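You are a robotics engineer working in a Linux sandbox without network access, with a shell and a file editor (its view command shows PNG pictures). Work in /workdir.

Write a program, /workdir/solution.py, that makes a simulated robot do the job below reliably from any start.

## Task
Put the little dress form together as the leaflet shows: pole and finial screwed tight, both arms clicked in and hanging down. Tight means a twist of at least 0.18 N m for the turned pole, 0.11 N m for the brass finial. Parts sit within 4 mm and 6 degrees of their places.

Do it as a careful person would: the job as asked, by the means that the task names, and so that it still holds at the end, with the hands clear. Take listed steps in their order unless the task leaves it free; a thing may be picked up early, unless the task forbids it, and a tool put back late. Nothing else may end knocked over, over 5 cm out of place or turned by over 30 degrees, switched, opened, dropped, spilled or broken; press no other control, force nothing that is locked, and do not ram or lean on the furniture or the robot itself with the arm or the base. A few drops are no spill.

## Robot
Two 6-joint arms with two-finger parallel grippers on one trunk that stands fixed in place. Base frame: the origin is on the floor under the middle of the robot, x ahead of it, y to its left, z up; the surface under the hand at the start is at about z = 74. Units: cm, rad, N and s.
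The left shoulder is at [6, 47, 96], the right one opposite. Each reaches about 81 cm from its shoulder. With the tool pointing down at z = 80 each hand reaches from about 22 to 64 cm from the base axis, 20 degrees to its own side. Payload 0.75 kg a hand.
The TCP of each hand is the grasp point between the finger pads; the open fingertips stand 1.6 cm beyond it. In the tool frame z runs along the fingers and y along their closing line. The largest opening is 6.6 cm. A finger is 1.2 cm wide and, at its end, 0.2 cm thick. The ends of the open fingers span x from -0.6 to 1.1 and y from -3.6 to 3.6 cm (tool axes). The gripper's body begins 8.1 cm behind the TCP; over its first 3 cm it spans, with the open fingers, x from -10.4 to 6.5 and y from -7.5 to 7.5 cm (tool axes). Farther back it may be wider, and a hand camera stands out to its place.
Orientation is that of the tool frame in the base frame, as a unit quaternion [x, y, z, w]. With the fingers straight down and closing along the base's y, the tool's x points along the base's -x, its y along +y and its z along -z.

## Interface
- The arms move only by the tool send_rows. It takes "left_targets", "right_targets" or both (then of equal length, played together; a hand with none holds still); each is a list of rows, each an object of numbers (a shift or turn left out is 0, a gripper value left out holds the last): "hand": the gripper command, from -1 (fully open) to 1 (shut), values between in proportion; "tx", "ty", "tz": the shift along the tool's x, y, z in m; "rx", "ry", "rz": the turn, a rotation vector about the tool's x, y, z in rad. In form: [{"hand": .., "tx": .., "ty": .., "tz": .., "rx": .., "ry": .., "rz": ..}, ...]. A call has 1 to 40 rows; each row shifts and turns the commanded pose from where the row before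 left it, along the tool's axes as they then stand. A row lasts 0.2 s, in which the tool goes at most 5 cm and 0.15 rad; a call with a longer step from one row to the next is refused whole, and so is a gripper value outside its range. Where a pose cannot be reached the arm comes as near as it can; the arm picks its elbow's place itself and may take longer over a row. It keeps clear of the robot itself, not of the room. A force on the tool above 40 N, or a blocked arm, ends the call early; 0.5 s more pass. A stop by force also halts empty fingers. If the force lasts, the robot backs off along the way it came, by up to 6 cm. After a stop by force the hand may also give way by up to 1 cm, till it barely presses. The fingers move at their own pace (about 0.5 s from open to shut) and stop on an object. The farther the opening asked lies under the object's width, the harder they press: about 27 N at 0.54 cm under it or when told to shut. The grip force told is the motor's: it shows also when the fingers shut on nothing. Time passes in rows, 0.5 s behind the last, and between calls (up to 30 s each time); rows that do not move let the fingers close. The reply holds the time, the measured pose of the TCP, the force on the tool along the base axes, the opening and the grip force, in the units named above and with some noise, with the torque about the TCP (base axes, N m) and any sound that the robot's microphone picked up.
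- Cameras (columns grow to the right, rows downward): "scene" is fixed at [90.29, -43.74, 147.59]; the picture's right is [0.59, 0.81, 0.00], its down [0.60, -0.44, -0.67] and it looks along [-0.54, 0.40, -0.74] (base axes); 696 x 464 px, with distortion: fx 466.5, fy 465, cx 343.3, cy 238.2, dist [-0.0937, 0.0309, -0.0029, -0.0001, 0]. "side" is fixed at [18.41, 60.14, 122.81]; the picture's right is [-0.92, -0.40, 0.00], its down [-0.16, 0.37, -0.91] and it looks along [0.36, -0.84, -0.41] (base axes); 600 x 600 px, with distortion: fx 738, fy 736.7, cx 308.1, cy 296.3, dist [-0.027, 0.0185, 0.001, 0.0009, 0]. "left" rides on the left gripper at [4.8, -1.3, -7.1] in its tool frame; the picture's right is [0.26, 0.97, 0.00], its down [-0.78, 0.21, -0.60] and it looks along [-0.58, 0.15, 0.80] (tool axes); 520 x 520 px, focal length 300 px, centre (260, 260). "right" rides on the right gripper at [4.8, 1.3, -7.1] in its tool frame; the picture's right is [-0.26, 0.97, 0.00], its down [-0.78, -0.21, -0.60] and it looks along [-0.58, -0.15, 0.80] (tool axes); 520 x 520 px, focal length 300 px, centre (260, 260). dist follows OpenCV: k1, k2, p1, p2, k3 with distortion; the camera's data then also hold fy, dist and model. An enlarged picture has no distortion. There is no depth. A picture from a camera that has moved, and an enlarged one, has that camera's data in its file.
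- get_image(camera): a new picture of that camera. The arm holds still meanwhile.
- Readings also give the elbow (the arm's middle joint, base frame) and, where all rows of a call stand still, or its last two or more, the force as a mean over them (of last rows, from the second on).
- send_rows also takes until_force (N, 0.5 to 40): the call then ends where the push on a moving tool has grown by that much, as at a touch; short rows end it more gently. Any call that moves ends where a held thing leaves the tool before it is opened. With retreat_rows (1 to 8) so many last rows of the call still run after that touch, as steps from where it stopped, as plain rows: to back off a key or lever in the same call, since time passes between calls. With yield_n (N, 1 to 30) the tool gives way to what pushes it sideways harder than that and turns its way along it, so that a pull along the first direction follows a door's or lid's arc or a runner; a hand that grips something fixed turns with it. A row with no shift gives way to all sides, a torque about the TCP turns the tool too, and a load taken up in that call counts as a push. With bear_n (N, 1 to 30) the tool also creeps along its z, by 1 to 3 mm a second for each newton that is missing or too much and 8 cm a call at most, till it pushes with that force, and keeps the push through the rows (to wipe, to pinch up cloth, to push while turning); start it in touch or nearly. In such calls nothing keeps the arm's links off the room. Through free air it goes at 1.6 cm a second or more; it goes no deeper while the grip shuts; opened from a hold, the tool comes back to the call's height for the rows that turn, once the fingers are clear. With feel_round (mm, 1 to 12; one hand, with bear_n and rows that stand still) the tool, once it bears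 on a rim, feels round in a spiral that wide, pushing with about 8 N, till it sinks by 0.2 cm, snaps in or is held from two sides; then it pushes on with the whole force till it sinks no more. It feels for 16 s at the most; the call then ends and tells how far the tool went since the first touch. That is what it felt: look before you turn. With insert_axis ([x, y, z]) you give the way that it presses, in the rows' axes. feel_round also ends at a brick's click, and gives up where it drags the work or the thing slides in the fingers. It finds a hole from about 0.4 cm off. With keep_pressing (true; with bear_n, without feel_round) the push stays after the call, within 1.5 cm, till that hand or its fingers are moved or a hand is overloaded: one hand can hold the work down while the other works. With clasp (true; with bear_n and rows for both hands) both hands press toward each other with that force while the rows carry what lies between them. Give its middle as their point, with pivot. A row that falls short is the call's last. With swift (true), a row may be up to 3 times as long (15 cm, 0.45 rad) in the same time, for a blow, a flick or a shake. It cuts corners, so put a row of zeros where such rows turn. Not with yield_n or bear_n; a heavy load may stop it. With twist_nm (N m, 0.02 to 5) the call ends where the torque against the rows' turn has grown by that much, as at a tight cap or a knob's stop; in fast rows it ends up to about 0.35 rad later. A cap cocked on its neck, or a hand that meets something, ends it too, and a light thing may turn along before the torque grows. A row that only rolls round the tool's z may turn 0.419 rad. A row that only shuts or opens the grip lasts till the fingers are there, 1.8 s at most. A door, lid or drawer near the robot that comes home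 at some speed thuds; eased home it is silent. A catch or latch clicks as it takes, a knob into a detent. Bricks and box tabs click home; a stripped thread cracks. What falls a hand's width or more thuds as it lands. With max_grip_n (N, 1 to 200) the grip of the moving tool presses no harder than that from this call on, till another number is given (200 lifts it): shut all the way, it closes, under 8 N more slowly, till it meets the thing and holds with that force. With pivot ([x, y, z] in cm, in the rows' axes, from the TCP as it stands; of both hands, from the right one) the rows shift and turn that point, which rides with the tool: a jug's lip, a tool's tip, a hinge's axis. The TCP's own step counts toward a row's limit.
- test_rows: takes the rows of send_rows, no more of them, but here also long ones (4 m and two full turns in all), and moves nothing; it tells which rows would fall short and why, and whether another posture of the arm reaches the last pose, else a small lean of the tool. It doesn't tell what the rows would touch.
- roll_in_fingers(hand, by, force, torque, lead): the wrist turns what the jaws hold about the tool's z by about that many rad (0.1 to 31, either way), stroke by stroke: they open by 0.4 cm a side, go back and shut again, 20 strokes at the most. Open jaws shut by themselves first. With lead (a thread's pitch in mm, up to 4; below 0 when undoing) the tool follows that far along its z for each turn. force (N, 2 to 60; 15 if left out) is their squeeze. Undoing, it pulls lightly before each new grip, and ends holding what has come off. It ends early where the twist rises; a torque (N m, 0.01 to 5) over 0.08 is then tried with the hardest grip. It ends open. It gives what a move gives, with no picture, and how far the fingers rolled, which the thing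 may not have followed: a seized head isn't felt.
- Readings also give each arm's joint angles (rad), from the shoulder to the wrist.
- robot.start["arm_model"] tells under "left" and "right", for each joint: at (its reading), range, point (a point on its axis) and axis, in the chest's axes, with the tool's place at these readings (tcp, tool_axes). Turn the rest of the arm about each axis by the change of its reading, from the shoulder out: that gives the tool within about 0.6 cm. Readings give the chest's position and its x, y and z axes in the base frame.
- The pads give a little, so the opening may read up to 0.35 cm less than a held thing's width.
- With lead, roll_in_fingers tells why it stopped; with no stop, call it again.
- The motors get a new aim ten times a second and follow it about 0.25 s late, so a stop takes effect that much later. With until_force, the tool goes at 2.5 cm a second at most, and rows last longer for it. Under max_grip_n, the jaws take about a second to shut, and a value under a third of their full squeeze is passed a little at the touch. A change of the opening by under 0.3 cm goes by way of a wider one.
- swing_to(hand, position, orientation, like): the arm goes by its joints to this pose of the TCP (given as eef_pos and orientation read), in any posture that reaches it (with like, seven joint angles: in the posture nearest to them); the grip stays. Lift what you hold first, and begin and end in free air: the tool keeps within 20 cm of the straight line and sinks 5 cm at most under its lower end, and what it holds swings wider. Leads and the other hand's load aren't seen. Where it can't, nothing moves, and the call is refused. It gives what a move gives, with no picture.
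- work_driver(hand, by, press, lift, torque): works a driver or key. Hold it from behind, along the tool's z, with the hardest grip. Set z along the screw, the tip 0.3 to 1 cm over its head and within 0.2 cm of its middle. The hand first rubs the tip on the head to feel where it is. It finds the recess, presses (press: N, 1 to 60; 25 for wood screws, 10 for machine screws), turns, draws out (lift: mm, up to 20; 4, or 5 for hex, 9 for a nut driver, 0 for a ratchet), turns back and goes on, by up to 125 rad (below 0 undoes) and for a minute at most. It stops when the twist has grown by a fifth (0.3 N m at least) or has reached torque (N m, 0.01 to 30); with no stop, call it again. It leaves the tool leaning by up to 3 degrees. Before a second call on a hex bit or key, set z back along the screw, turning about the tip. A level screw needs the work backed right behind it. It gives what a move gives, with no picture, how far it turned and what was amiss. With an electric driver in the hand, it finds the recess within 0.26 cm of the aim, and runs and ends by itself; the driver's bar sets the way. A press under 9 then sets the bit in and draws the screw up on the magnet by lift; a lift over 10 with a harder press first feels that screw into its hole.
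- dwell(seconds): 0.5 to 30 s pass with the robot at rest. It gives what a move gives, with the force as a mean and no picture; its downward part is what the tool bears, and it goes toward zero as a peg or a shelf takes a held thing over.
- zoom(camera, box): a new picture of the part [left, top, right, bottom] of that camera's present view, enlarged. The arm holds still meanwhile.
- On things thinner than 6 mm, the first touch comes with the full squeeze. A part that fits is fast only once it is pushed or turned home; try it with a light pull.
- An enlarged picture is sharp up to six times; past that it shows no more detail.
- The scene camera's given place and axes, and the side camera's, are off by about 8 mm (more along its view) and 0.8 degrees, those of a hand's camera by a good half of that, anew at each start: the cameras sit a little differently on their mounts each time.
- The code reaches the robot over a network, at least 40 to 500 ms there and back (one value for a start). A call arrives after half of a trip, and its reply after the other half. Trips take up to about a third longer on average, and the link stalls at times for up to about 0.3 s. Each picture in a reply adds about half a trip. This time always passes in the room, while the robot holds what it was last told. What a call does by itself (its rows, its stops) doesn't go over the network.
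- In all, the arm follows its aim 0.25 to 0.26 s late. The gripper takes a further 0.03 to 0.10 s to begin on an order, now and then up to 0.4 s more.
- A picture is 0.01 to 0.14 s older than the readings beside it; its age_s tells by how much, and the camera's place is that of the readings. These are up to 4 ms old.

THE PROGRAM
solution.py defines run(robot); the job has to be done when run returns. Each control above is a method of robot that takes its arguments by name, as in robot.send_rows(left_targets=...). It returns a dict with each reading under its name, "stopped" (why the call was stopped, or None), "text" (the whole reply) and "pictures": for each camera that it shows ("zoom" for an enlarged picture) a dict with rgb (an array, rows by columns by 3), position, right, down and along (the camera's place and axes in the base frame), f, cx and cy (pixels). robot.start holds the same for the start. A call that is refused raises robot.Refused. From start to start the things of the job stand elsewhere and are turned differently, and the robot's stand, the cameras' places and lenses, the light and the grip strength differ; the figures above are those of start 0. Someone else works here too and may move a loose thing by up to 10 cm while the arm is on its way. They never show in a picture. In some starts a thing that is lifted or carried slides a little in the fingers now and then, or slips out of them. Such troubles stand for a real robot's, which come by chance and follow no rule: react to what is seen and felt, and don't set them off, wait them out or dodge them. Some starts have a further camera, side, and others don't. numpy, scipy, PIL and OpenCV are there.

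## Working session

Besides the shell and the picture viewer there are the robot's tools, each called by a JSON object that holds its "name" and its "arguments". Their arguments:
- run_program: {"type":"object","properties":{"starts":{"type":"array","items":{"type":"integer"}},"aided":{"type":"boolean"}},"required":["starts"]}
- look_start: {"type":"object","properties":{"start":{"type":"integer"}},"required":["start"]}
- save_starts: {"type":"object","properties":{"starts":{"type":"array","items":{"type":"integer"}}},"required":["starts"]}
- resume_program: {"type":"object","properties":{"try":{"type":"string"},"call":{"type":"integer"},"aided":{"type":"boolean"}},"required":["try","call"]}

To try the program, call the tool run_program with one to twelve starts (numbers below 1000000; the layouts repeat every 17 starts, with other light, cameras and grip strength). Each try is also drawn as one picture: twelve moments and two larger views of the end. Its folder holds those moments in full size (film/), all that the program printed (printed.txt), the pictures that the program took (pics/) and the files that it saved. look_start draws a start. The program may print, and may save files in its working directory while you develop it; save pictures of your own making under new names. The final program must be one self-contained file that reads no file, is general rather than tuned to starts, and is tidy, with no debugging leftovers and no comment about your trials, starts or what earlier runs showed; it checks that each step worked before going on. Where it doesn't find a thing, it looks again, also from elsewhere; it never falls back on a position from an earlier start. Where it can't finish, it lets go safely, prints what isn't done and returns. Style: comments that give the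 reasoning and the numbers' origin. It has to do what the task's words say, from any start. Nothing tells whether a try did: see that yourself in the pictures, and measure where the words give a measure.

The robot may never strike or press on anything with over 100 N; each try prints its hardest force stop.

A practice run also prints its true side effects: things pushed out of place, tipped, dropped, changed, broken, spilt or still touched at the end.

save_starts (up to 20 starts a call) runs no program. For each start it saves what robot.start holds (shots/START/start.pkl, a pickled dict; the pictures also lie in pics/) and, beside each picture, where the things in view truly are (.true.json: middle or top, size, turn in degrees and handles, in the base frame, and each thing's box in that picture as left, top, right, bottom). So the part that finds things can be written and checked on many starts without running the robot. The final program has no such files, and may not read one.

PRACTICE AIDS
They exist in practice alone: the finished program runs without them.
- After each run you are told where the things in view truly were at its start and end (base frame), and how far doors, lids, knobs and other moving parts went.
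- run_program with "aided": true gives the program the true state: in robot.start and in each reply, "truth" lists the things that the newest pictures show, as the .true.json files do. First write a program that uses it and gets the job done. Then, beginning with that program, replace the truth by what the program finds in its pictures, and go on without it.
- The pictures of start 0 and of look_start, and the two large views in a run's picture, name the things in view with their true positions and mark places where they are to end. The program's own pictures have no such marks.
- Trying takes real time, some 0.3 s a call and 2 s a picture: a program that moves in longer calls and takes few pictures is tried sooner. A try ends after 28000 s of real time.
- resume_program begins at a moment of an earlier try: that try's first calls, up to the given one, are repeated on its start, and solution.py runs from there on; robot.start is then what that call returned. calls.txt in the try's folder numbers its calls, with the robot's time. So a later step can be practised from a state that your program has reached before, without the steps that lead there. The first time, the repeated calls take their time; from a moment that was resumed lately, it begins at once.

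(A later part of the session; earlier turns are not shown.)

```bash
cd /workdir; cat src/95_job.py src/82_survey.py
```

```text
# ---------------------------------------------------------------------------------------------
# The job: the leaflet's steps, each tried again after a look round if it goes wrong
# ---------------------------------------------------------------------------------------------
class Job(Hanger):
    def steps(self):
        return [("finding the parts", self.survey),
                ("1, the iron foot", self.set_foot),
                ("2, the pin dish", lambda: self.put_on(self.dish)),
                ("3, the pole, screwed tight", self.screw_pole),
                ("4, the collar", lambda: self.put_on(self.collar)),
                ("5, the torso", self.put_torso_on),
                ("6, the neck cap", lambda: self.put_on(self.cap)),
                ("7, the finial, screwed tight", self.screw_finial),
                ("8, the first padded arm", lambda: self.add_arms(1)),
                ("8, the second padded arm", lambda: self.add_arms(2)),
                ("a last look", self.look_over)]

    def put_on(self, part):
        mate = self.mates[part]
        if part.parent is None or not mate.loose and not self.seated(part, mate):
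            self.mount(part)

    def put_torso_on(self):
        self.lay_arms_ready()
        self.put_on(self.torso)

    def screw_pole(self):
        self.put_on(self.pole)
        self.screw(self.worker, self.pole, 0.18, 40)
        self.check_screwed(self.pole)

    def screw_finial(self):
        self.put_on(self.finial)
        self.steady(self.helper)
        self.screw(self.worker, self.finial, 0.11, 21)
        self.release(self.helper, self.torso)
        self.check_screwed(self.finial)

    def check_screwed(self, part):
        self.belief.loosen(part.slot, [0, 0, 0.3, 0, 0, 0])
        self.view_mate(self.helper, part, self.mates[part])
        self.confirm(self.helper, part, self.mates[part], 0.25)

    def socket_for(self, arm):
        """The shoulder that the arm hangs in, else the free one, else the one toward the helper."""
        sides = [np.sign(a.local[0, 3]) * (1 if a is arm else -1) for a in self.arms if a.parent is self.torso]
        return self.socket(sides[0] if sides else
                           np.sign(self.torso.pose[:3, 0] @ (self.helper.shoulder - self.torso.centre)))

    def add_arms(self, count):
        """See to it that so many padded arms hang right."""
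        arms = sorted(self.arms, key=lambda a: (a.parent is None, np.linalg.norm(a.centre - self.helper.shoulder)))
        for arm in arms[:count]:
            if arm.parent is None or not self.seated(arm, self.socket_for(arm)):
                self.hang(arm, self.socket_for(arm))

    def look_over(self):
        """With the hands off, see that the arms are still on and hang straight down."""
        self.add_arms(2)
        arms = sorted(self.arms, key=lambda a: np.linalg.norm(a.centre - self.helper.shoulder))
        for hand, arm in zip((self.helper, self.worker), arms):
            self.view_mate(hand, arm, self.socket_for(arm))
            self.belief.loosen(arm.slot, [0.1, 0.02, 0.02, 0.05, 0.005, 0.005])
            self.confirm(hand, arm, self.socket_for(arm))
        for hand in self.hands:
            self.park(hand)

    def free_hand(self, hand):
        """Bring a hand to a safe state: nothing held, and clear of the parts."""
        hand.read(self.robot.dwell(seconds=0.5))
        hand.relax()
        part = hand.held
        if part is not None and hand.gap < hand.holding_gap / 2:
            part.lose()
            hand.held = hand.taken_from = None
        if hand.way_out is not None:
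            way_out, hand.way_out = hand.way_out, None
            hand.glide(way_out)
        if hand.held is not None:
            self.put_back(hand)
        else:
            hand.grip(hand.gap + 1.6)
            near = min((p for p in self.parts if p.known), default=None,
                       key=lambda p: np.linalg.norm(carry(p.pose, p.points) - hand.pose[:3, 3], axis=1).min())
            if near is not None and self.room.clearance(hand, hand.joints, but=[self.room.other(hand)])[0] < 2.5:
                self.back_off(hand, near)

    def recover(self):
        for hand in sorted(self.hands, key=lambda h: h.held is None):
            self.free_hand(hand)
        if self.room.clutter.size or self.room.bare.any():
            self.look_round()

    def work(self):
        """Returns the steps that are not done."""
        steps = self.steps()
        for done, (name, step) in enumerate(steps):
            for attempt in range(5):
                try:
                    if attempt:
                        self.recover()
                    step()
                    break
                except Trouble as trouble:
                    print(f"Step {name}: {trouble}.")
            else:
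                return [name for name, _ in steps[done:]]
        return []

    def give_up(self):
        for action in (self.free_hand, self.park):
            for hand in self.hands:
                try:
                    action(hand)
                except Trouble as trouble:
                    print(f"While letting go: {trouble}.")


def finish(job):
    left = job.work()
    if left:
        job.give_up()
        print("Not done:", "; ".join(left))
    else:
        print("The dress form is together.")


def run(robot):
    finish(Job(robot))
# ---------------------------------------------------------------------------------------------
# Surveying: finding the parts, and learning the arms' errors from the same pictures
# ---------------------------------------------------------------------------------------------
LAID_OUT = grid(BENCH[0] + [5, 12], BENCH[1] - [7, 12], 4)  # where a fixed camera is zoomed to


class Surveyor(Handler):
    def view_from(self, hand, target, distance, swing=0.0, elevation=65, roll=0.0):
        """A wide view of the table round target, from the hand's own side; a list of one or none."""
        target, other = np.r_[target[:2], TABLE_Z + 1], self.room.other(hand)
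        if not other.shut:
            self.park(other)
        dislike = from_about(heading(hand.shoulder - target) + swing, elevation * DEG)
        low = [part for part in self.parts if part is not self.torso or np.linalg.norm(part.pose[:3, 3] - target) < 7]
        if hand.shut or not self.sight.aim(hand, target, distance, dislike, (roll,), low):
            return []
        return [self.sight.scan(hand.camera)]

    def wide_views(self):
        """Views of the whole bench, each from another place."""
        for hand in self.hands:
            if not hand.shut:
                self.park(hand)
        for camera in self.sight.fixed:
            yield self.sight.scan(camera, LAID_OUT)
        for x, swing, elevation, distance in ((41, 0, 65, 40), (50, 0.8, 50, 32), (34, -0.8, 75, 30)):
            for hand in self.hands:
                for y in np.sign(hand.shoulder[1]) * np.array([17, -10]):
                    yield from self.view_from(hand, (x, y), distance, swing, elevation)

    def calibration_views(self, hand):
        """Rolled both ways and from three sides: that tells the joints' offsets apart."""
        middle = np.mean([p.centre for p in self.parts if p.known and not p.stuffed], 0)
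        middle[1] += 4 * np.sign(hand.shoulder[1])
        for view in ((26, 0, 65, 1.3), (24, 0.7, 40), (24, -0.7, 40), (26, 0, 65, -1.3), (28, 0, 25)):
            yield from self.view_from(hand, middle, *view)

    def gather(self, parts, searches, views, least=0):
        """Take views till these parts are found."""
        while True:
            for part in parts if len(searches) >= least else ():
                if not part.known:
                    self.sight.find(part, searches[::-1])
            missing = [part.name for part in parts if not part.known]
            if not missing:
                return
            search = next(views, None)
            if search is None:
                raise Trouble(f"the {missing[0]} is nowhere to be seen")
            searches.append(search)

    def anchored(self, views):
        """Views are tied to each other by the parts that nothing else resembles."""
        for search in views:
            for part in (self.foot, self.dish, self.pole):
                if not part.known and self.sight.find(part, [search], 0.7):
                    self.belief.loosen(part.slot, [3, 3, 0, 0, 0, 0])
                    fit = Fit(search.view, part.solids, part.pose, FOUND_PRIOR, search.robot_screens())
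                    self.sight.take_in(search.view, part, fit)
                    search.seen[part] = True
            if any(search.seen.values()):
                yield search

    def survey(self):
        for hand in self.hands:
            higher = self.room.raised(hand, hand.joints, TABLE_Z + 32 - hand.pose[2, 3])
            if hand.pose[2, 3] < TABLE_Z + 30 and higher is not None:
                hand.travel([higher])
        searches, views = [], self.anchored(self.wide_views())
        standing = sorted((p for p in self.parts if p not in self.arms), key=lambda p: -p.girth)
        self.gather(standing, searches, views, len(self.sight.fixed) + 4)
        close = [search for hand in self.hands[::-1] for search in self.calibration_views(hand)]
        # The padded arms stand out little from the table, so they wait for all these views.
        searches[:0] = close
        self.gather(self.arms, searches, views)
        for arm in self.arms:
            self.check_side(arm)
        self.room.map_table(searches)

    def check_side(self, arm):
        """Look straight down on a padded arm, to see on which side its peg is."""
        hand = min(self.hands, key=lambda h: np.linalg.norm(h.shoulder - arm.centre))
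        for search in self.view_from(hand, arm.pose[:3, 3], 20, 0, 80):
            if self.sight.find(arm, [search], 0.7, sweep=False):
                self.sight.measure(search.view, arm)

    def glance(self):
        """Look round if the fixed cameras miss a loose part in its place."""
        seen = [self.sight.measure_all(self.sight.snap(camera, LAID_OUT, 2)) for camera in self.sight.fixed]
        if any(p.parent is None and {verdicts.get(p) for verdicts in seen} - {None} == {False} for p in self.parts):
            self.look_round()

    def look_round(self):
        """See that the loose parts are still in their places, and search for those that are not."""
        loose = sorted((p for p in self.parts if p.parent is None), key=lambda p: -p.girth)
        searches, views = [], (search for search in self.wide_views() if any(search.seen.values()))
        for search in views:
            searches.append(search)
            verdicts = {p: [s.seen.get(p) for s in searches] for p in loose if p.known}
            if len(searches) >= 3 and all(v.count(True) + v.count(False) for v in verdicts.values()):
                break
        for part in loose:
            if part.known and not any(search.seen.get(part) for search in searches):
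                part.lose()
        lost = [arm for arm in self.arms if not arm.known]
        self.gather(loose, searches, itertools.chain(views, self.wide_views()))
        for arm in lost:
            self.check_side(arm)
```

```bash
cd /workdir; cat src/70_sight.py; sed -n 1,130p src/60_room.py
```

```text
# ---------------------------------------------------------------------------------------------
# Sight: aiming a camera, and feeding what it shows to the belief
# ---------------------------------------------------------------------------------------------
FOUND_PRIOR = np.diag([0.25, 0.25, 0.1, 0.015, 0.015, 0.1]) ** 2  # of a guess from a search


class Sight:
    def __init__(self, robot, belief, room):
        self.robot, self.belief, self.room = robot, belief, room
        self.fixed = [Camera(belief, None, camera_pose(picture), [0.8] * 3 + [0.012] * 3, name, robot)
                      for name, picture in robot.start["pictures"].items() if name not in SHOULDER]

    def snap(self, camera, points=None, border=0.0):
        """A new picture, enlarged to the points and `border` cm round them if they are given."""
        lens, name, box_ = camera.preview(), camera.name, None
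        if points is not None:
            pixel = np.clip(lens.project(points), 0, lens.size)
            border = border * lens.focal / np.linalg.norm(np.mean(points, 0) - lens.eye)
            # Enlarged pictures keep the camera's proportions, and are sharp up to six times.
            part = max(((np.ptp(pixel, axis=0) + 2 * border) / lens.size).max(), 1 / 6)
            if part < 0.85:
                half = lens.size * part / 2
                middle = np.clip((pixel.min(0) + pixel.max(0)) / 2, half, lens.size - half)
                box_ = [int(round(v)) for v in np.r_[middle - half, middle + half]]
        if box_ is None:
            picture = self.robot.get_image(camera=name)["pictures"][name]
        else:
            picture = self.robot.zoom(camera=name, box=box_)["pictures"]["zoom"]
        for hand in self.room.hands:
            if hand.camera is camera:
                hand.locate(camera_pose(picture) @ inverse(hand.mount), hand.joints, 0.01)
        view = View(picture)
        view.camera, view.pose = camera, camera.pose
        view.joints = None if camera.parent is None else camera.parent.joints
        return view

    def relative(self, part, node):
        """How the part's pose, seen from a camera or another node, depends on the state."""
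        point = part.pose[:3, 3]
        return part.sensitivity(point) - node.sensitivity(point)

    def doubt(self, part, node, point=None):
        """The largest standard deviation of where a point of the part is, seen from node."""
        point = part.centre if point is None else point
        spread = self.belief.spread(part.sensitivity(point) - node.sensitivity(point))
        return np.sqrt(np.linalg.eigvalsh(spread[:3, :3])[-1])

    def fit(self, view, part):
        return Fit(view, part.solids, part.pose, self.belief.spread(self.relative(part, view.camera)),
                   self.room.screens(view.camera, [part]))

    def best_spin(self, view, part):
        """A fit finds a stuffed part's turn about its length only from within 0.1 rad or so.
        Where that is less certain, this tries one after the other for the most edges matched."""
        prior = self.belief.spread(self.relative(part, view.camera))
        spin = np.r_[0, 0, 0, (part.pose @ part.solids[0].pose)[:3, 2]]
        sd = np.sqrt(spin @ prior @ spin)
        if not part.stuffed or sd < 0.12:
            return 0.0
        prior = prior - np.outer(prior @ spin, prior @ spin) / (sd ** 2 + 0.08 ** 2)
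        screens, steps = self.room.screens(view.camera, [part]), min(int(2.8 * sd / 0.2), 15)

        def merit(angle):
            pose = part.spun(part.pose, angle)
            if angle and carry(pose, part.points)[:, 2].min() < TABLE_Z - 0.4:
                return -np.inf
            fit = Fit(view, part.solids, pose, prior, screens)
            return fit.count * (fit.support - 0.55) - 1.5 * (angle / sd) ** 2

        return max(np.arange(-steps, steps + 1) * 0.2, key=merit)

    def take_in(self, view, part, fit):
        """A whole fit may be off by 0.2 mm and 4 mrad, and its size tells the distance to 0.4 %."""
        along = np.r_[(part.pose[:3, 3] - view.eye) * 0.004, 0, 0, 0]
        slop = np.diag([0.02] * 3 + [0.004] * 3) ** 2 + np.outer(along, along)
        fade = np.linalg.inv(np.eye(6) + fit.information @ slop)
        self.belief.update(self.relative(part, view.camera), fade @ fit.information, fade @ fit.evidence)
        view.pose = view.camera.pose

    def measure(self, view, part):
        """True if the part shows where it is believed to be, False if not, None if it is hidden."""
        middle = view.project(part.centre)
        reach = part.size * view.focal / np.linalg.norm(part.centre - view.eye)
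        if (middle < -reach).any() or (middle > view.size + reach).any() or \
                (part.centre - view.eye) @ view.pose[:3, 2] < 2:
            return None
        view.pose, before = view.camera.pose, part.local
        part.local = part.spun(before, self.best_spin(view, part))
        fit = self.fit(view, part)
        verdict, doubt = bool(fit.support >= 0.62 and fit.surprise <= 35), self.doubt(part, view.camera)
        # A scrap of it tells nothing, unless it matches well where it was sure to be.
        if fit.count < (20 if fit.share > 0.25 else 60):
            verdict = (verdict and fit.count >= 25 and fit.support >= 0.7 and doubt < 0.3) or None
        # Where the search was wide, a partial match may well be something else.
        if verdict and doubt > 0.3 * part.girth and (fit.share < 0.7 or fit.support < 0.75):
            verdict = None
        if verdict:
            self.take_in(view, part, fit)
        else:
            part.local = before
        return verdict

    def measure_all(self, view, first=()):
        """Fit every known part. Large, hard and well-known ones go first and steady the others.
        If most of those then fail, the first match was a false one and is taken back."""
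        parts = sorted((p for p in self.room.parts if p.known),
                       key=lambda p: self.doubt(p, view.camera) / p.girth * (1 + 2 * p.stuffed) - 0.02 * (p in first))
        saved, loose = self.belief.save(), {p: self.doubt(p, view.camera) > 0.4 for p in parts}
        for _ in range(3):
            seen = {part: self.measure(view, part) for part in parts}
            shown = [part for part in parts if seen[part]]
            if not shown or not loose[shown[0]] or list(seen.values()).count(False) <= len(shown):
                return seen | {p: self.measure(view, p) for p in first if shown and p.known and seen[p] is None}
            self.belief.restore(saved)
            parts.append(parts.pop(parts.index(shown[0])))
        return dict.fromkeys(parts)

    def look(self, camera, *parts, points=None):
        """Take a picture of these parts, or of these points on them, and tell which showed.
        Those that are not quite in their places are sought round about."""
        if points is None:
            points = np.vstack([p.corners for p in parts])
        view = self.snap(camera, points, 0.6 + 2.5 * max(self.doubt(p, camera) for p in parts))
        before, roots = self.belief.save(), [p.root for p in parts]
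        seen = self.measure_all(view, parts)
        astray = [p for p in seen if seen[p] is False and p.root in roots]
        if astray:
            after = self.belief.save()
            self.belief.restore(before)
            for part in astray:
                if not any(p is not part and p.rides_on(part) for p in astray):
                    part.unsettle()
            again = self.measure_all(view, parts)
            if sum(map(bool, again.values())) > sum(map(bool, seen.values())):
                seen = again
            else:
                self.belief.restore(after)
        return [seen.get(part) for part in parts]

    def scan(self, camera, points=None):
        """Take a wide view, measure the known parts in it and make it ready for searching."""
        view = self.snap(camera, points, 2)
        seen = self.measure_all(view)
        search = Search(view, self.room.screens(camera, self.room.parts))
        search.seen = seen
        return search

    def judge(self, part, pose, searches):
        """(weight of evidence, mean edge support, mean colour match, fitted pose) over the views."""
        rows, screens = [], self.room.part_screens([part])
        for search in searches:
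            hiding = search.robot_screens() + screens
            if search.view.shows(carry(pose, part.hull.corners), hiding).mean() > 0.3:
                fit = Fit(search.view, part.solids, pose, FOUND_PRIOR, hiding)
                if fit.share > 0.4 and fit.count >= 15:
                    rows.append([fit.share, fit.edges.px_per_cm, fit.support, search.colour_match(part.solids, fit.pose, hiding),
                                 *fit.twist * [1, 1, 0, 0, 0, 1]])
        if not rows:
            return 0, 0, 0, pose
        rows = np.array(rows)
        support, tint, *twist = np.average(rows[:, 2:], 0, rows[:, 0] * np.minimum(rows[:, 1], 16))
        return rows[:, 0].sum(), support, tint, nudged(pose, np.array(twist))

    def find(self, part, searches, evidence=1.6, sweep=True):
        """Search the views for a loose part. What one of them suggests must hold up in all."""
        others = [p for p in self.room.parts if p.known and not p.rides_on(part)]
        candidates = [(1, part.pose)] if part.known else []
        ways = [part.rests(), *(part.falls() if part.lost else ())]
        for search in searches:
            search.refresh()
        for search in searches[:6 * sweep]:
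            for guess in itertools.chain(*(search.guesses(part.solids, rests, [p.corners for p in others])
                                           for rests in ways)):
                _, support, tint, pose = self.judge(part, guess, [search])
                # It does not lie within another part, though one that has fallen may be propped on it.
                depths = (p.hull.distance(carry(inverse(p.pose) @ pose, part.points)) for p in others)
                if support > 0.55 and tint > 0.3 and all(np.quantile(d, 0.08 * part.lost) > -0.3 for d in depths):
                    candidates.append((support, pose))
        twins = [twin for pose in distinct(candidates, 5) for twin in part.twins(pose)]
        for keep in (3, 1):
            verdicts = [self.judge(part, pose, searches) for pose in twins]
            verdicts = sorted((v for v in verdicts if v[0] >= evidence), key=lambda v: -v[1] - 0.6 * v[2])[:keep]
            twins = [v[3] for v in verdicts]
        if not verdicts:
            return False
        _, support, tint, pose = verdicts[0]
        if support < (0.62 if part.stuffed else 0.76) or support + 0.6 * tint < 1.0:
            return False
        sinking, tilting = (0.02, 0.015) if part.solids is ARM else (0.02, 0.001) if abs(pose[2, 2]) > 0.9 else (0.3, 0.04)
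        part.put(None, pose, [0.8, 0.8, sinking, tilting, tilting, 0.06])
        part.known = True
        return True

    def viewpoints(self, hand, target, distances, rolls=(0,)):
        """(posture, direction from target to camera, distance) that put target a little above
        the picture's middle, where the fingers are not."""
        mount = hand.camera.local
        ray = mount[:3, :3] @ unit([0, -0.22, 1])
        across = unit(np.array([0, 1, 0]) - ray * ray[1])
        in_tool = np.c_[np.cross(across, ray), across, ray]
        outward = heading(target - hand.shoulder)
        for azimuth, elevation, distance, roll in itertools.product(
                outward + np.arange(-120, 121, 20) * DEG, np.arange(12, 90, 12) * DEG, distances, rolls):
            axes = tool_axes(azimuth, np.pi / 2 - elevation, roll)
            R = axes @ in_tool.T
            for q in hand.postures(frame(target - distance * axes[:, 2] - R @ mount[:3, 3], R)):
                yield q, -axes[:, 2], distance

    def aim(self, hand, points, distance, dislike, rolls=(0,), but=(), part=None):
        """Move to the least disliked viewpoint that shows most of the points. It is disliked the
        more, the less it shows of the edges of `part`."""
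        points = np.atleast_2d(points)
        viewpoints = self.viewpoints(hand, points.mean(0), distance * np.array([1, 1.3, 1.7]), rolls)
        queue = sorted((dislike(direction) + 0.8 * np.log(far / distance) + 0.06 * np.abs(q - hand.joints).sum()
                        + 0.15 * abs(q[3]) + 0.3 * (q[4] < 0), False, tuple(q)) for q, direction, far in viewpoints)
        screens, ways_tried = self.room.screens(hand.camera, [hand, *but]), 0
        while queue and ways_tried < 4:
            cost, checked, q = heapq.heappop(queue)
            if checked:
                try:
                    way = self.room.plan(hand, np.array(q), OPEN)
                except Trouble:
                    ways_tried += 1
                    continue
                hand.travel(way, OPEN)
                return True
            view = hand.camera.preview(hand.linkage.tool(np.array(q)) @ hand.camera.local)
            if view.shows(points, screens).mean() >= 0.7 and \
                    self.room.clearance(hand, q, OPEN, floor=self.room.floor - 0.5, enough=3.5)[0] >= 3:
                if part is not None:
                    hiding = self.room.screens(hand.camera, [hand, part])
                    cost += 6 * max(0.5 - Edges(view, part.solids, part.pose, hiding, 2).share, 0)
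                heapq.heappush(queue, (cost, True, q))
        return False


def from_about(azimuth, elevation):
    """A dislike for viewpoints: their angle from this direction, as seen from the target."""
    wish = level(azimuth) * np.cos(elevation) + UP * np.sin(elevation)
    return lambda direction: 1.5 * angle_between(direction, wish)
# ---------------------------------------------------------------------------------------------
# The room: parts, what the arms have to keep clear of, and ways through it
# ---------------------------------------------------------------------------------------------
def skin_points(solids, gap=0.7):
    """Points all over the solids, about gap apart."""
    points = []
    for solid in solids:
        rows = np.arange(len(solid.z))
        for k in np.interp(np.linspace(0, solid.run[-1], int(solid.run[-1] / gap) + 2), solid.run, rows):
            count = max(1, int(2 * np.pi * np.interp(k, rows, solid.radius[:, 0]) / gap + 0.99))
            ring = solid.surface(np.full(count, k), np.arange(count) * 2 * np.pi / count)[0]
            points.append(carry(solid.pose, ring))
    return np.concatenate(points)


def hull_of(points):
    """A coarse convex solid round the points: their extremes in 26 directions."""
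    directions = np.array([d for d in itertools.product((-1, 0, 1), repeat=3) if any(d)])
    return Block(points[np.unique((points @ directions.T).argmax(0))])


def to_segments(points, a, b):
    """Distances (n, k) of k points from n segments."""
    along = b - a
    t = np.clip(((points - a[:, None]) * along[:, None]).sum(2) / (along * along).sum(1)[:, None], 0, 1)
    return np.linalg.norm(points - a[:, None] - t[..., None] * along[:, None], axis=2)


class Part(Body):
    def __init__(self, belief, name, solids, heavy=False):
        super().__init__(belief, None, np.eye(4), np.zeros(6))
        self.name, self.solids, self.heavy, self.known, self.lost = name, solids, heavy, False, False
        self.points = skin_points(solids)
        self.hull = hull_of(self.points)
        self.middle = (self.points.min(0) + self.points.max(0)) / 2
        self.size = np.linalg.norm(self.points - self.middle, axis=1).max()
        self.girth = np.median(np.ptp(self.points, axis=0)) / 2

    @property
    def centre(self):
        return carry(self.pose, self.middle)

    @property
    def corners(self):
        return carry(self.pose, self.hull.corners)

    @property
    def stuffed(self):
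        return self.solids[0].colour == "linen"

    def rests(self):
        """The poses in which the part is laid out, about the table's origin, without their twins."""
        if self.solids is ARM:
            # It lies with its peg level; the thick end lifts its axis by 0.022.
            rest = frame(UP * 0.99, about(1, np.pi / 2 - 0.022) @ about(2, np.pi / 2))
            rest = shifted(rest, -carry(rest @ ARM[0].pose, ARM[0].middle) * [1, 1, 0])
            return [frame(R=about(2, yaw)) @ rest for yaw in np.arange(45) * 8 * DEG]
        return [frame(R=about(2, yaw)) for yaw in np.arange(9 if self.stuffed else 1) * 20 * DEG]

    def falls(self):
        """The same for a part that has fallen: a flat one upside down, a long one on its side, the
        torso on its front or back. The top sinks by the angle at which two rims touch the table."""
        ways = {"turned pole": [(4, 90)], "brass finial": [(-12, 90)], "linen torso": [(-1, 90), (5, -90)],
                "pin dish": [(90, 0)], "neck cap": [(90, 0)]}
        for sunk, spin in ways.get(self.name, ()):
            fall = frame(R=about(1, (90 + sunk) * DEG) @ about(2, spin * DEG))
            fall = shifted(fall, -np.r_[carry(fall, self.solids[0].middle)[:2], carry(fall, self.points)[:, 2].min()])
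            yield [frame(R=about(2, yaw)) @ fall for yaw in np.arange(1 if sunk == 90 else 45) * 8 * DEG]

    @property
    def wrong_way_up(self):
        return self.pose[2, 0] > np.sin(28 * DEG) if self.solids is ARM else self.pose[2, 2] < -0.7

    def lose(self):
        self.put(None, self.pose, np.zeros(6))
        self.known, self.lost = False, True

    def spun(self, pose, angle):
        """The pose after a turn about the part's length."""
        return pose @ self.solids[0].pose @ frame(R=about(2, angle)) @ inverse(self.solids[0].pose)

    def twins(self, pose):
        """A stuffed part looks much the same after half a turn about its length. A padded arm
        that has rolled may lie on any side that keeps its peg off the table."""
        if self.solids is ARM and self.lost:
            return [twin for twin in (self.spun(pose, k * np.pi / 3) for k in range(6)) if twin[2, 0] > -0.4]
        return [pose, self.spun(pose, np.pi)] if self.stuffed else [pose]

    def lay_against(self, normal):
        """A padded arm lies and is gripped as if it had six sides, with an edge in line with its
        peg. Turn it so that the nearest side lies against the face that has this normal."""
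        if self.solids is ARM:
            self.local = self.spun(self.local, heading(normal @ self.pose[:3, :3]) % (np.pi / 3) - np.pi / 6)

    def loosen_spin(self, sd):
        twist = twist_between(self.local, self.spun(self.local, 0.01)) * 100 * sd * self.stuffed
        self.belief.covariance[np.ix_(self.slot, self.slot)] += np.outer(twist, twist)

    def tipped(self, tools, ends):
        """Whether these tool poses tip a heavy part so far that it would swivel in the fingers."""
        up = ends[0, 2, :3]
        limit = max(12 * DEG, angle_between(up, ends[1, 2, :3]) + 12 * DEG)
        return self.heavy and (tools[:, 2, :3] @ up).min() < np.cos(limit)

    def unsettle(self):
        """Allow for all the ways in which it can have moved: between the pads, on the table, or
        within the play of the stud that it sits on, and with all that is under it."""
        if isinstance(self.parent, Linkage):
            self.belief.loosen(self.slot, [0.7, 0.03, 0.7, 0.01, 0.2, 0.02])
        elif self.parent is None:
            self.belief.loosen(self.slot, [0.4, 0.4, 0, 0, 0, 0.08])
        else:
            self.belief.loosen(self.slot, [0.03, 0.03, 0.1, 0.1 if self.solids is ARM else 0.008, 0.008, 0.06])
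            self.parent.unsettle()
        if self.solids is not ARM or not isinstance(self.parent, Part):
            self.loosen_spin(0.25)

    @property
    def root(self):
        return self.parent.root if isinstance(self.parent, Part) else self

    def rides_on(self, other):
        node = self
        while isinstance(node, Body) and node is not other:
            node = node.parent
        return node is other


class Room:
    """Knows where things are, and plans the arms' ways between them."""
```

```bash
cd /workdir; cat src/80_skills.py
```

```text
# ---------------------------------------------------------------------------------------------
# Handling: picking parts up and putting them down
# ---------------------------------------------------------------------------------------------
# Where each part is held: height on its axis, width there, and how far beyond the TCP.
HOLDS = {"iron foot": (3.2, 0.58, 0.8), "pin dish": (0.85, 5.57, 1.0), "turned pole": (4.2, 2.55, 1.1),
         "brass collar": (0.75, 3.0, 1.0), "linen torso": (19.3, 2.7, 1.0), "neck cap": (0.7, 3.06, 1.0),
         "brass finial": (1.9, 2.4, 0.5), "padded arm": (-3.0, 1.75, 0.9)}
# To be shifted only, a padded arm is held at its balance point, or lower if that is out of reach.
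ARM_HOLDS = [(-6, 1.6, 0.9), (-9, 1.4, 0.9), (-12, 1.25, 0.9)]
# Pinched from straight above it would be held on two edges, and soon tip to either side. A hand
# that leans settles which: the sides at 30 degrees. Leaning more, the lower finger meets the table.
ARM_LEAN = 0.35
# A torso that has fallen is held at its waist, which just goes between the open fingers.
WAIST = (8.2, 6.1, 1.1)
YAWS = np.arange(24) * 15 * DEG


class Grasp:
    """The tool's pose in a part's frame, the part's width there, and the opening to come with."""

    def __init__(self, local, width, cost, play=2.2):
        self.local, self.width, self.cost = local, width, cost
        self.gap = min(width + play, OPEN)


Move = namedtuple("Move", "cost hand grasp goal taking leaving")
# seat: the part's final pose in the base's frame; out: the way off it, in the same frame;
# entry: how far out the tip meets the mouth; mouth: where they meet, in the base's frame;
# loose: how far out a threaded part comes to rest before it is turned.
Mate = namedtuple("Mate", "base seat out entry mouth loose")
PEG = 0.98


def stacked(base, seat, top, loose=0.0):
    """The seat and the stud's top are heights on the base."""
    return Mate(base, frame(UP * seat), UP, top - seat, UP * top, loose)


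def awkwardness(q):
    """The wrist is least exact when nearly straight, and a rolled forearm settles slowly."""
    return 0.3 * abs(q[3]) + 0.08 * abs(q[5]) + 3 * max(0.45 - abs(q[4]), 0) + 0.3 * (q[4] < 0) + max(0.7 - q[2], 0)


class Handler:
    def __init__(self, robot):
        robot = Link(robot)
        self.robot, self.belief = robot, Belief()
        self.hands = self.left, self.right = [Hand(robot, self.belief, side) for side in SHOULDER]
        shapes = [("iron foot", FOOT, True), ("pin dish", DISH), ("turned pole", POLE), ("brass collar", COLLAR),
                  ("linen torso", TORSO, True), ("neck cap", CAP), ("brass finial", FINIAL),
                  ("padded arm", ARM), ("padded arm", ARM)]
        self.parts = [Part(self.belief, *shape) for shape in shapes]
        self.foot, self.dish, self.pole, self.collar, self.torso, self.cap, self.finial, *self.arms = self.parts
        self.mates = {self.dish: stacked(self.foot, 2.2, 4), self.pole: stacked(self.foot, 2.6, 4, 0.4),
                      self.collar: stacked(self.pole, 6.5, 12.6), self.torso: stacked(self.pole, 7.88, 12.6),
                      self.cap: stacked(self.torso, 20, 21.9), self.finial: stacked(self.torso, 21, 21.9, 0.46)}
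        self.room = Room(self.hands, self.parts)
        self.sight = Sight(robot, self.belief, self.room)

    def socket(self, side):
        mouth = SOCKET * [side, 1, 1]
        return Mate(self.torso, frame(mouth, about(2, np.pi * (side > 0))), np.array([side, 0, 0.0]), PEG, mouth, 0.0)

    def stack(self):
        return [part for part in self.parts if part.rides_on(self.foot)]

    def grasps(self, part, pitches=range(-180, 180, 10), hold=None):
        """Ways to hold a part across its axis, the fingers pitched against it by so many degrees.
        What lies is pinched from above, or with the hand leaning to a side."""
        upward, azimuths = (part.pose @ part.solids[0].pose)[2, :3], YAWS
        leans, play = ((ARM_LEAN, -ARM_LEAN), 1.1) if part in self.arms else ((0, 0.3, -0.3), 2.2)
        if abs(upward[2]) < 0.7:
            if part is self.torso:
                hold, pitches, leans = WAIST, [p for p in pitches if 50 <= abs(p) <= 120], (*leans, 0.55, -0.55)
            azimuths = heading(upward) + np.add.outer([0, np.pi], leans).ravel()
        height, width, beyond = hold or HOLDS[part.name]
        ground = TABLE_Z + (self.mates[self.dish].seat[2, 3] if part is self.foot else 0)
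        grasps = []
        for pitch, azimuth in itertools.product(pitches, azimuths):
            R = tool_axes(azimuth, pitch * DEG)
            tool = part.pose @ part.solids[0].pose @ frame(UP * height - R[:, 2] * beyond, R)
            if tool[2, 2] < 0.05:
                # The fingertips stay off the ground, the lower one of a leaning hand only just.
                aslant = abs(tool[2, 1]) * (width + play) / 2
                too_low = ground + max(0.22, 0.05 + aslant) - carry(tool, FINGERS[1].corners)[:, 2].min()
                local = inverse(part.pose) @ shifted(tool, UP * max(too_low, 0))
                if min(block.distance(carry(inverse(local), part.points)).min() for block in PALM) > 0.2:
                    lean = angle_between(tool[:3, 2], -UP)
                    cost = 0.3 * lean if part is self.torso else 1.2 * lean + 1.5 * aslant
                    if part in self.arms:
                        cost = 1.2 * abs(abs(pitch) - 90) * DEG + 0.2 * max(-6 - height, 0)
                    grasps.append(Grasp(local, width, cost, play))
        return grasps

    @staticmethod
    def stand_off(pose, part, tool):
        """How far the tool backs along its fingers till they are well clear of the part."""
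        local = carry(inverse(tool) @ pose, part.points)
        return np.clip(TIP + 2.5 - local[np.abs(local[:, 0]) < 2, 2].min(initial=0), 5, 12)

    def rate(self, hand, tools, gap, load, but):
        """(cost, postures) for running through tool poses; None if out of reach or blocked."""
        for q in sorted(hand.postures(tools[0]), key=awkwardness):
            postures = [q]
            try:
                for tool in tools[1:]:
                    postures.append(hand.posture(tool, postures[-1], 0.05))
            except Trouble:
                continue
            # The fingertips may come close to the table; nothing else should come close to anything.
            clear = self.room.clearance(hand, postures, gap, load, [*but, self.room.other(hand)], TABLE_Z - 1.5, 2).min()
            palm = carry(tools[0], np.vstack([block.corners for block in PALM]))[:, 2].min() - TABLE_Z
            clear = min(clear, palm - 0.5)
            if clear > 0.4:
                return awkwardness(q) + 0.8 * max(1.6 - clear, 0) ** 2, postures
        return None

    def run_up(self, hand, part, tool):
        """Far out, the shoulder cannot lift the iron foot. This is the shortest free way to draw
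        it nearer over the table first, or None."""
        if part is not self.foot:
            return np.zeros(3)
        outline = carry(part.pose, part.points[part.points[:, 2] < 0.5])
        for length, swing in itertools.product((0, 2, 4, 6, 9, 12), (0, 0.4, -0.4, 0.8, -0.8)):
            draw = length * level(heading(hand.shoulder - tool[:3, 3]) + swing)
            if any(strain(q) < hand.strength for q in hand.postures(shifted(tool, draw))) and \
                    (length == 0 or self.room.space(outline + np.linspace(draw, 0 * draw, 4, False)[:, None], [part]).min() > 0.8):
                return draw
        return None

    def rate_arrival(self, hand, part, local, gap, goal, approach, fine, but):
        """The rating of a part's arrival at goal from `approach` cm off, with the tool at `local` in
        the part's frame. It comes from above, but a padded arm goes into its shoulder peg first.
        Such `fine` work is unsteady with a stretched elbow, and needs some way left in every joint."""
        tool, off = goal @ local, -goal[:3, 0] if fine and part in self.arms else UP
        rated = self.rate(hand, [tool, tool @ frame((0, 0, -4)), shifted(tool, off * approach)], gap, [], [part, *but])
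        if rated is None:
            return None
        cost, postures = rated
        spare = np.minimum(postures - JOINT_LOW, JOINT_HIGH - postures).min()
        cost += fine * (5 * max(1.1 - postures[-1][2], 0) + 4 * max(0.35 - spare, 0))
        return cost + 1.5 * (part is self.foot) * max(strain(postures[0]) - hand.strength - 2, 0), postures

    def deliver(self, hand, goals, approach, fine=False, but=()):
        """The cheapest move of the held part to one of the goals, as it now lies in the fingers."""
        part, moves = hand.held, []
        for cost, goal in goals:
            rated = self.rate_arrival(hand, part, inverse(part.local), min(hand.gap + 2.2, OPEN), goal, approach, fine, but)
            if rated:
                moves.append(Move(cost + rated[0], hand, None, goal, None, rated[1]))
        if not moves:
            raise Trouble(f"the {hand.side} arm cannot set the {part.name} down as it holds it")
        return min(moves, key=lambda move: move.cost)

    def choose(self, part, grasps, goals, approach, hands, fine=False, but=()):
        """The cheapest way to take the part to one of the goals, (cost, pose) pairs."""
        quick, exact, options = {}, {}, []

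        def at_least(hand, tool):
            key = hand.side, (tool.round(2) + 0).tobytes()
            if key not in quick:
                quick[key] = min(map(awkwardness, hand.postures(tool)), default=np.inf)
            return quick[key], key

        for hand, grasp in itertools.product(hands, grasps):
            taking, take_key = at_least(hand, part.pose @ grasp.local)
            for cost, goal in goals if taking < np.inf else ():
                leaving, leave_key = at_least(hand, goal @ grasp.local)
                if leaving < np.inf:
                    options.append((grasp.cost + cost + taking + leaving, cost, hand, grasp, goal, take_key, leave_key))
        best = None
        for bound, cost, hand, grasp, goal, take_key, leave_key in sorted(options, key=lambda option: option[0]):
            if best is not None and bound >= best.cost:
                break
            if take_key not in exact:
                tool = part.pose @ grasp.local
                back, draw = self.stand_off(part.pose, part, tool), self.run_up(hand, part, tool)
                rated = draw is not None and self.rate(
                    hand, [tool, shifted(tool, draw + UP * 3), tool @ frame((0, 0, -back / 2)), tool @ frame((0, 0, -back))],
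                    grasp.gap, [], [part])
                exact[take_key] = rated and (rated[0] + 0.2 * np.linalg.norm(draw), rated[1])
            if exact[take_key] and leave_key not in exact:
                exact[leave_key] = self.rate_arrival(hand, part, grasp.local, grasp.gap, goal, approach, fine, but)
            if exact[take_key] and exact[leave_key]:
                (taking_cost, taking), (leaving_cost, leaving) = exact[take_key], exact[leave_key]
                cost += grasp.cost + taking_cost + leaving_cost
                if best is None or cost < best.cost:
                    way = hand.linkage.tool(np.linspace(taking[1], leaving[-1], 7))
                    if not part.tipped(way, way[[0, -1]]):
                        best = Move(cost, hand, grasp, goal, taking, leaving)
        return best

    def park(self, hand):
        """Folded up in front of its own shoulder, the arm is out of the other's way."""
        posture = np.array([-0.3 * np.sign(hand.shoulder[1]), -0.45, 1.9, 0, 1.35, 0])
        if np.abs(posture - hand.joints).max() > 0.1:
            hand.travel(self.room.plan(hand, posture))

    def go(self, hand, postures, gap=None):
        """Go to the last of the postures. The other arm gives way if it is near any of them."""
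        other = self.room.other(hand)
        with_other, without = (self.room.clearance(hand, postures, OPEN, [], [*self.parts, *but], 0).min()
                               for but in ([], [other]))
        if not other.shut and with_other < min(without, 4):
            self.park(other)
        try:
            way = self.room.plan(hand, postures[-1], gap)
        except Trouble:
            if other.shut:
                raise
            self.park(other)
            way = self.room.plan(hand, postures[-1], gap)
        hand.travel(way, gap)

    def close_on(self, hand, part, grasp, postures):
        """Approach, look again, and close the fingers."""
        self.go(hand, postures, OPEN)
        if part.parent is None:
            part.loosen_spin(0.04 if part in self.arms else 0.2)
        for back in (1.8, 0):
            if not self.sight.look(hand.camera, part)[0] and back:
                raise Trouble(f"the {part.name} is not where it was")
            tool = part.pose @ grasp.local
            if np.linalg.norm(twist_between(tool, hand.linkage.tool(postures[0]))[3:]) > 15 * DEG:
                raise Trouble(f"the {part.name} has turned")
            if back:
                hand.settle(tool @ frame((0, 0, -self.stand_off(part.pose, part, tool))), 0.3, 1)
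                hand.grip(grasp.gap)
                hand.glide(tool @ frame((0, 0, -back)))
        for back in (1.2, 0.6, 0.25, 0, 0, 0):
            left = hand.feed(tool @ frame((0, 0, -back)), gain=0.7)
            if not back and np.linalg.norm(left) < 0.15:
                break
        hand.grip(0)
        if not -0.5 < hand.gap - grasp.width < 0.3:
            raise Trouble(f"the fingers closed to {hand.gap:.1f} cm on the {part.name}")

    def take(self, part, move):
        """Pick the part up. It then rides on the hand."""
        hand, grasp = move.hand, move.grasp
        self.close_on(hand, part, grasp, move.taking)
        hand.taken_from = part.pose
        self.attach(hand, part, grasp)
        start, end = hand.linkage.tool(np.array(move.taking[:2]))[:, :3, 3]
        lifted = shifted(hand.pose, end - start)
        if np.linalg.norm(end[:2] - start[:2]) > 1:
            hand.glide(shifted(lifted, -UP * 2.2), 0.5)
        hand.glide(lifted)
        hand.settle(lifted, 0.6, 2)
        if hand.pose[2, 3] < lifted[2, 3] - 1.5:
            hand.strength = min(hand.strength, strain(hand.joints)) - 0.5
            raise Trouble(f"the {hand.side} arm does not get the {part.name} up")
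        # The pads are 1.3 cm wide at their ends; what has slid by half of that may soon fall.
        held_at = carry(grasp.local, (0, 0, 1))
        before = carry(part.local, held_at)
        self.sight.look(hand.camera, part)
        if np.linalg.norm(carry(part.local, held_at) - before) > 0.6:
            self.stand(hand, frame(np.r_[part.pose[:2, 3], hand.taken_from[2, 3]], hand.taken_from[:3, :3]))
            raise Trouble(f"the {part.name} has slid in the fingers")

    def attach(self, hand, part, grasp):
        """The jaws centre the part between them and set it parallel to their faces."""
        doubt = self.sight.doubt(part, hand.linkage)
        in_tool = inverse(hand.pose) @ part.pose
        axis = (in_tool @ part.solids[0].pose)[:3, 2]
        in_tool[:3, :3] = turn_between(axis, unit(axis * [1, 0, 1])) @ in_tool[:3, :3]
        in_tool[1, 3] -= carry(in_tool, grasp.local[:3, 3] + grasp.local[:3, 2])[1]
        part.put(hand.linkage, hand.pose @ in_tool, [doubt + 0.08, 0.08, doubt + 0.08, 0.02, 0.03, 0.02])
        part.lay_against(hand.pose[:3, 1])
        part.loosen_spin(0.08 if part in self.arms else 0.25)  # closing fingers can roll it
        hand.held, hand.holding_gap = part, hand.gap

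    def tool_for(self, hand, pose):
        """Where the tool has to be for the part that it holds to be at pose."""
        return pose @ inverse(hand.held.local)

    def let_go(self, hand, parent, pose, sd, opening=1.2):
        """Open the fingers a little and back off along them."""
        part = hand.held
        hand.grip(hand.gap + opening)
        part.put(parent, pose, sd)
        hand.held = hand.way_out = hand.taken_from = None
        self.back_off(hand, part)

    def release(self, hand, part):
        hand.grip(hand.gap + 1.6)
        self.back_off(hand, part)

    def back_off(self, hand, part):
        back = self.stand_off(part.pose, part, hand.pose)
        for share in (1, 0.7, 0.4):
            try:
                path = hand.line(hand.pose @ frame((0, 0, -back * share)), 1.5)
            except Trouble:
                continue
            return hand.follow(path)

    def put_down(self, hand, places):
        """Set the held part down on the best of the places, (cost, pose) pairs."""
        part = hand.held
        if part in self.arms:
            # Let go a little before its side lies flat, it does not come down on the lower finger.
            lean = np.arctan(part.local[2, 0] / part.local[2, 1])
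            places = [(cost + 5 * (0.42 - most), part.spun(pose, lean - np.clip(lean, -most, most)))
                      for cost, pose in places for most in (0.42, ARM_LEAN)]
        move = self.deliver(hand, places, OFF_TABLE)
        self.go(hand, move.leaving)
        self.sight.look(hand.camera, part)
        for height in (2, 1.4, 0.9):
            hand.feed(self.tool_for(hand, shifted(move.goal, UP * height)), gain=0.7)
        self.stand(hand, move.goal)

    def stand(self, hand, pose):
        """Lower the held part till the table takes it, and let go."""
        part = hand.held
        hand.push(self.tool_for(hand, shifted(pose, UP * -2)), 8 if part is self.foot else 3.5)
        standing = frame(np.r_[part.pose[:2, 3], pose[2, 3]], pose[:3, :3])
        hand.relax()
        rolls = part in self.arms
        self.let_go(hand, None, standing, [0.3 + 0.3 * rolls] * 2 + [0.01, 0.001, 0.001, 0.06], 1.1 if rolls else 2.2)
        part.lay_against(UP)
        part.loosen_spin(0.5 if rolls else 0.15)
        self.sight.look(hand.camera, part)
        part.lay_against(UP)
```

```bash
cd /workdir; sed -n 60,125p runs/042_start59/log.txt | cut -c1-230
```

```text
35 >> find padded arm  True cpu 7.5
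35 >> find padded arm  True cpu 9.1
36  l follow22 33.45 38.02 110.34 F 2 1 -0.3 q [-0.28 -0.46  1.92 -0.02  1.34  0.01]
37  r follow17 50.26 -28.40 99.13 F -4 -1 -0.9 q [ 0.36  0.52  1.07  0.13  1.65 -0.07]
37 >> aim right      True cpu 0.2
38 v038_right f300 foot 1.01/2/0.3 d[-0.23 -0.18 -0.1 ], cap 0.99/1/1.0, collar 0.93/2/1.0, arm 0.80/0/0.9, arm 0.84/1/1.0 d[-0.11 -0.05  0.05]
38 >> find padded arm   True cpu 0.1
39  r follow11 45.80 -18.22 99.38 F -6 -5 -2.3 q [ 0.59  0.57  0.97  0.12  1.7  -0.06]
39 >> aim right      True cpu 0.2
40 v040_right f300 foot 0.98/0/0.8, cap 1.00/0/1.0, collar 0.92/0/0.6, pole 0.88/0/1.0, arm 0.81/0/1.0, arm 0.75/2/1.0
40 >> find padded arm   True cpu 0.1
40    iron foot est [41.15 -0.44 76.01] est-true [ 0.35 -0.44  0.01] tilt est 0.0 true 0 yaw -77.0
40    pin dish est [53.42 10.98 74.61] est-true [ 0.42 -0.32 -0.09] tilt est 0.0 true 0 yaw -101.0
40    turned pole est [55.49 -3.14 80.3 ] est-true [ 0.39 -0.44 -0.  ] tilt est 0.0 true 0 yaw -68.0
40    brass collar est [ 60.87 -20.45  74.7 ] est-true [ 0.47 -0.55 -0.  ] tilt est 0.0 true 0 yaw -170.0
40    linen torso est [ 33.08 -24.23  84.95] est-true [ 0.18 -0.73  0.05] tilt est 0.0 true 0 yaw 159.0
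40    neck cap est [ 60.73 -15.03  74.49] est-true [ 0.43 -0.53 -0.01] tilt est 0.0 true 0 yaw 111.0
40    brass finial est [43.39 12.02 75.81] est-true [ 0.39 -0.38  0.01] tilt est 0.0 true 0 yaw -66.0
40    padded arm est [ 48.89 -24.54  74.92] est-true [ 0.39 -0.54  0.02] tilt est 89.3 true 90 yaw -19.0
40    padded arm est [ 43.67 -13.91  74.82] est-true [ 0.27 -0.51 -0.08] tilt est 88.5 true 90 yaw -175.0
40 [[ 68.367  68.367  68.367  68.367  68.367  68.367  68.367  68.367  68.367]
 [ -0.438  10.975  -3.145 -20.453 -24.229 -15.028  12.017 -24.54  -13.906]]
41 CHECKPOINT 1 41 t 149.5
41 == STEP 1 1, the iron foot t 149.5 real 171 cpu 32
41 >> plan_work ('left', array([32., 12., 74.]), []) cpu 0.0
42 v042_scene f746 foot 0.96/1/1.0 d[-0.13 -0.29  0.29], dish 0.94/0/0.9, torso 0.91/1/1.0 d[-0.02  0.13  0.04], cap 1.00/0/1.0, collar 0.92/0/1.0, pole 0.95/0/0.7, finial 0.90/0/1.0, arm 0.83/1/1.0, arm 0.84/2/0.8
43 v043_side f1058 foot 0.88/0/1.0, dish 0.91/1/1.0 d[ 0.04 -0.12 -0.05], torso 0.91/7/1.0 d[-0.07  0.28  0.2 ], collar 0.75/0/0.5, pole 0.88/0/1.0, finial 0.95/0/1.0, arm 0.86/1/1.0, arm 0.95/0/1.0
43 >> arrange padded arm   right cost 0.9 pitch 89 -> [ 31.   7. 100.] cpu 0.4
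44 v044_scene f744 foot 0.94/0/1.0, dish 0.95/0/0.9, torso 0.92/1/1.0, cap 1.00/0/1.0, pole 0.93/0/0.7, collar 0.95/0/1.0, finial 0.87/0/1.0, arm 0.83/0/0.8, arm 0.83/0/1.0
45 v045_side f1058 foot 0.87/0/1.0, dish 0.91/0/1.0, torso 0.90/5/1.0 d[-0.04  0.21  0.09], collar 0.72/0/0.5, pole 0.85/0/1.0, finial 0.95/0/1.0, arm 0.95/0/1.0, arm 0.86/0/1.0
45 >> arrange padded arm   right cost 0.8 pitch 89 -> [ 30.   8. 100.] cpu 0.4
46 v046_scene f744 foot 0.95/0/1.0, dish 0.96/0/0.9, torso 0.92/1/1.0, cap 1.00/0/1.0, collar 0.93/0/1.0, pole 0.93/0/0.7, finial 0.88/0/1.0, arm 0.84/0/0.8, arm 0.83/0/1.0
47 v047_side f1058 foot 0.88/0/1.0, dish 0.92/0/1.0, torso 0.90/4/1.0 d[-0.03  0.17  0.07], collar 0.72/0/0.5, pole 0.86/0/1.0, finial 0.96/0/1.0, arm 0.94/0/1.0, arm 0.86/0/1.0
47 >> arrange iron foot  right cost 0.9 pitch 20 -> [32. 12. 74.] cpu 2.0
47 >> take iron foot right cost 0.9 pitch 20 -> [32. 12. 74.]
48  r follow17 39.72 -2.09 82.47 F -0 -1 0.5 q [ 0.95  0.67  1.4  -0.06  0.72  0.24]
49 v049_right f637 foot 0.96/5/1.0 d[-0.   -0.07  0.17]
50  r follow5 39.68 -1.76 82.59 F 0 0 -1.0
51  r grip1 39.71 -1.76 82.61 F -1 -2 0.2 gap 2.79 0.1
52  r follow7 40.42 -1.06 79.84 F -1 -1 -0.2
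53 v053_right f533 foot 0.94/2/0.9
54  r feed 40.74 -0.88 79.20 F -2 -5 1.8
54      left [-0.07 -0.07  0.08]
55  r feed 40.86 -0.83 78.74 F -4 -5 1.5
55      left [-0.05  0.03 -0.03]
56  r feed 40.95 -0.67 78.38 F -4 -5 0.7
56      left [-0.06 -0.05 -0.  ]
57  r feed 41.09 -0.42 78.39 F -0 -1 0.8
57      left [-0.14 -0.24 -0.24]
58  r feed 40.99 -0.61 78.17 F -2 -2 1.5
58      left [-0.03 -0.05 -0.03]
59  r grip1 41.02 -0.65 78.17 F -2 -0 2.3 gap 0.51 33.7
60  r follow9 39.75 -2.45 78.18 F 1 2 -3.0
61  r follow8 39.52 -2.81 79.96 F 2 3 -10.3
62  r follow6 39.69 -2.49 80.98 F -1 -1 -9.7
63 v063_right f426 foot 0.96/1/0.6
63 >> put_down right 
64  r follow19 32.56 11.96 82.28 F 0 -0 -6.6 q [ 1.16  1.02  0.73 -0.02  1.04  0.14]
65 v065_right f464 foot 0.98/0/0.6, dish 0.87/2/0.2 d[ 0.07 -0.1   0.1 ], finial 0.82/2/0.9
66  r feed 31.91 11.64 80.22 F 0 1 -4.3
67  r feed 31.85 11.69 79.48 F -1 -3 -5.2
68  r feed 31.77 11.91 79.08 F 0 -1 -4.9
69  r feed 31.76 12.00 78.90 F 0 0 -4.6
70  r feed 31.74 11.99 78.67 F 2 1 -4.4
71  r feed 31.68 11.92 78.24 F -2 -7 -3.7
72  r feed 31.68 11.93 78.22 F -4 -10 -0.2
```

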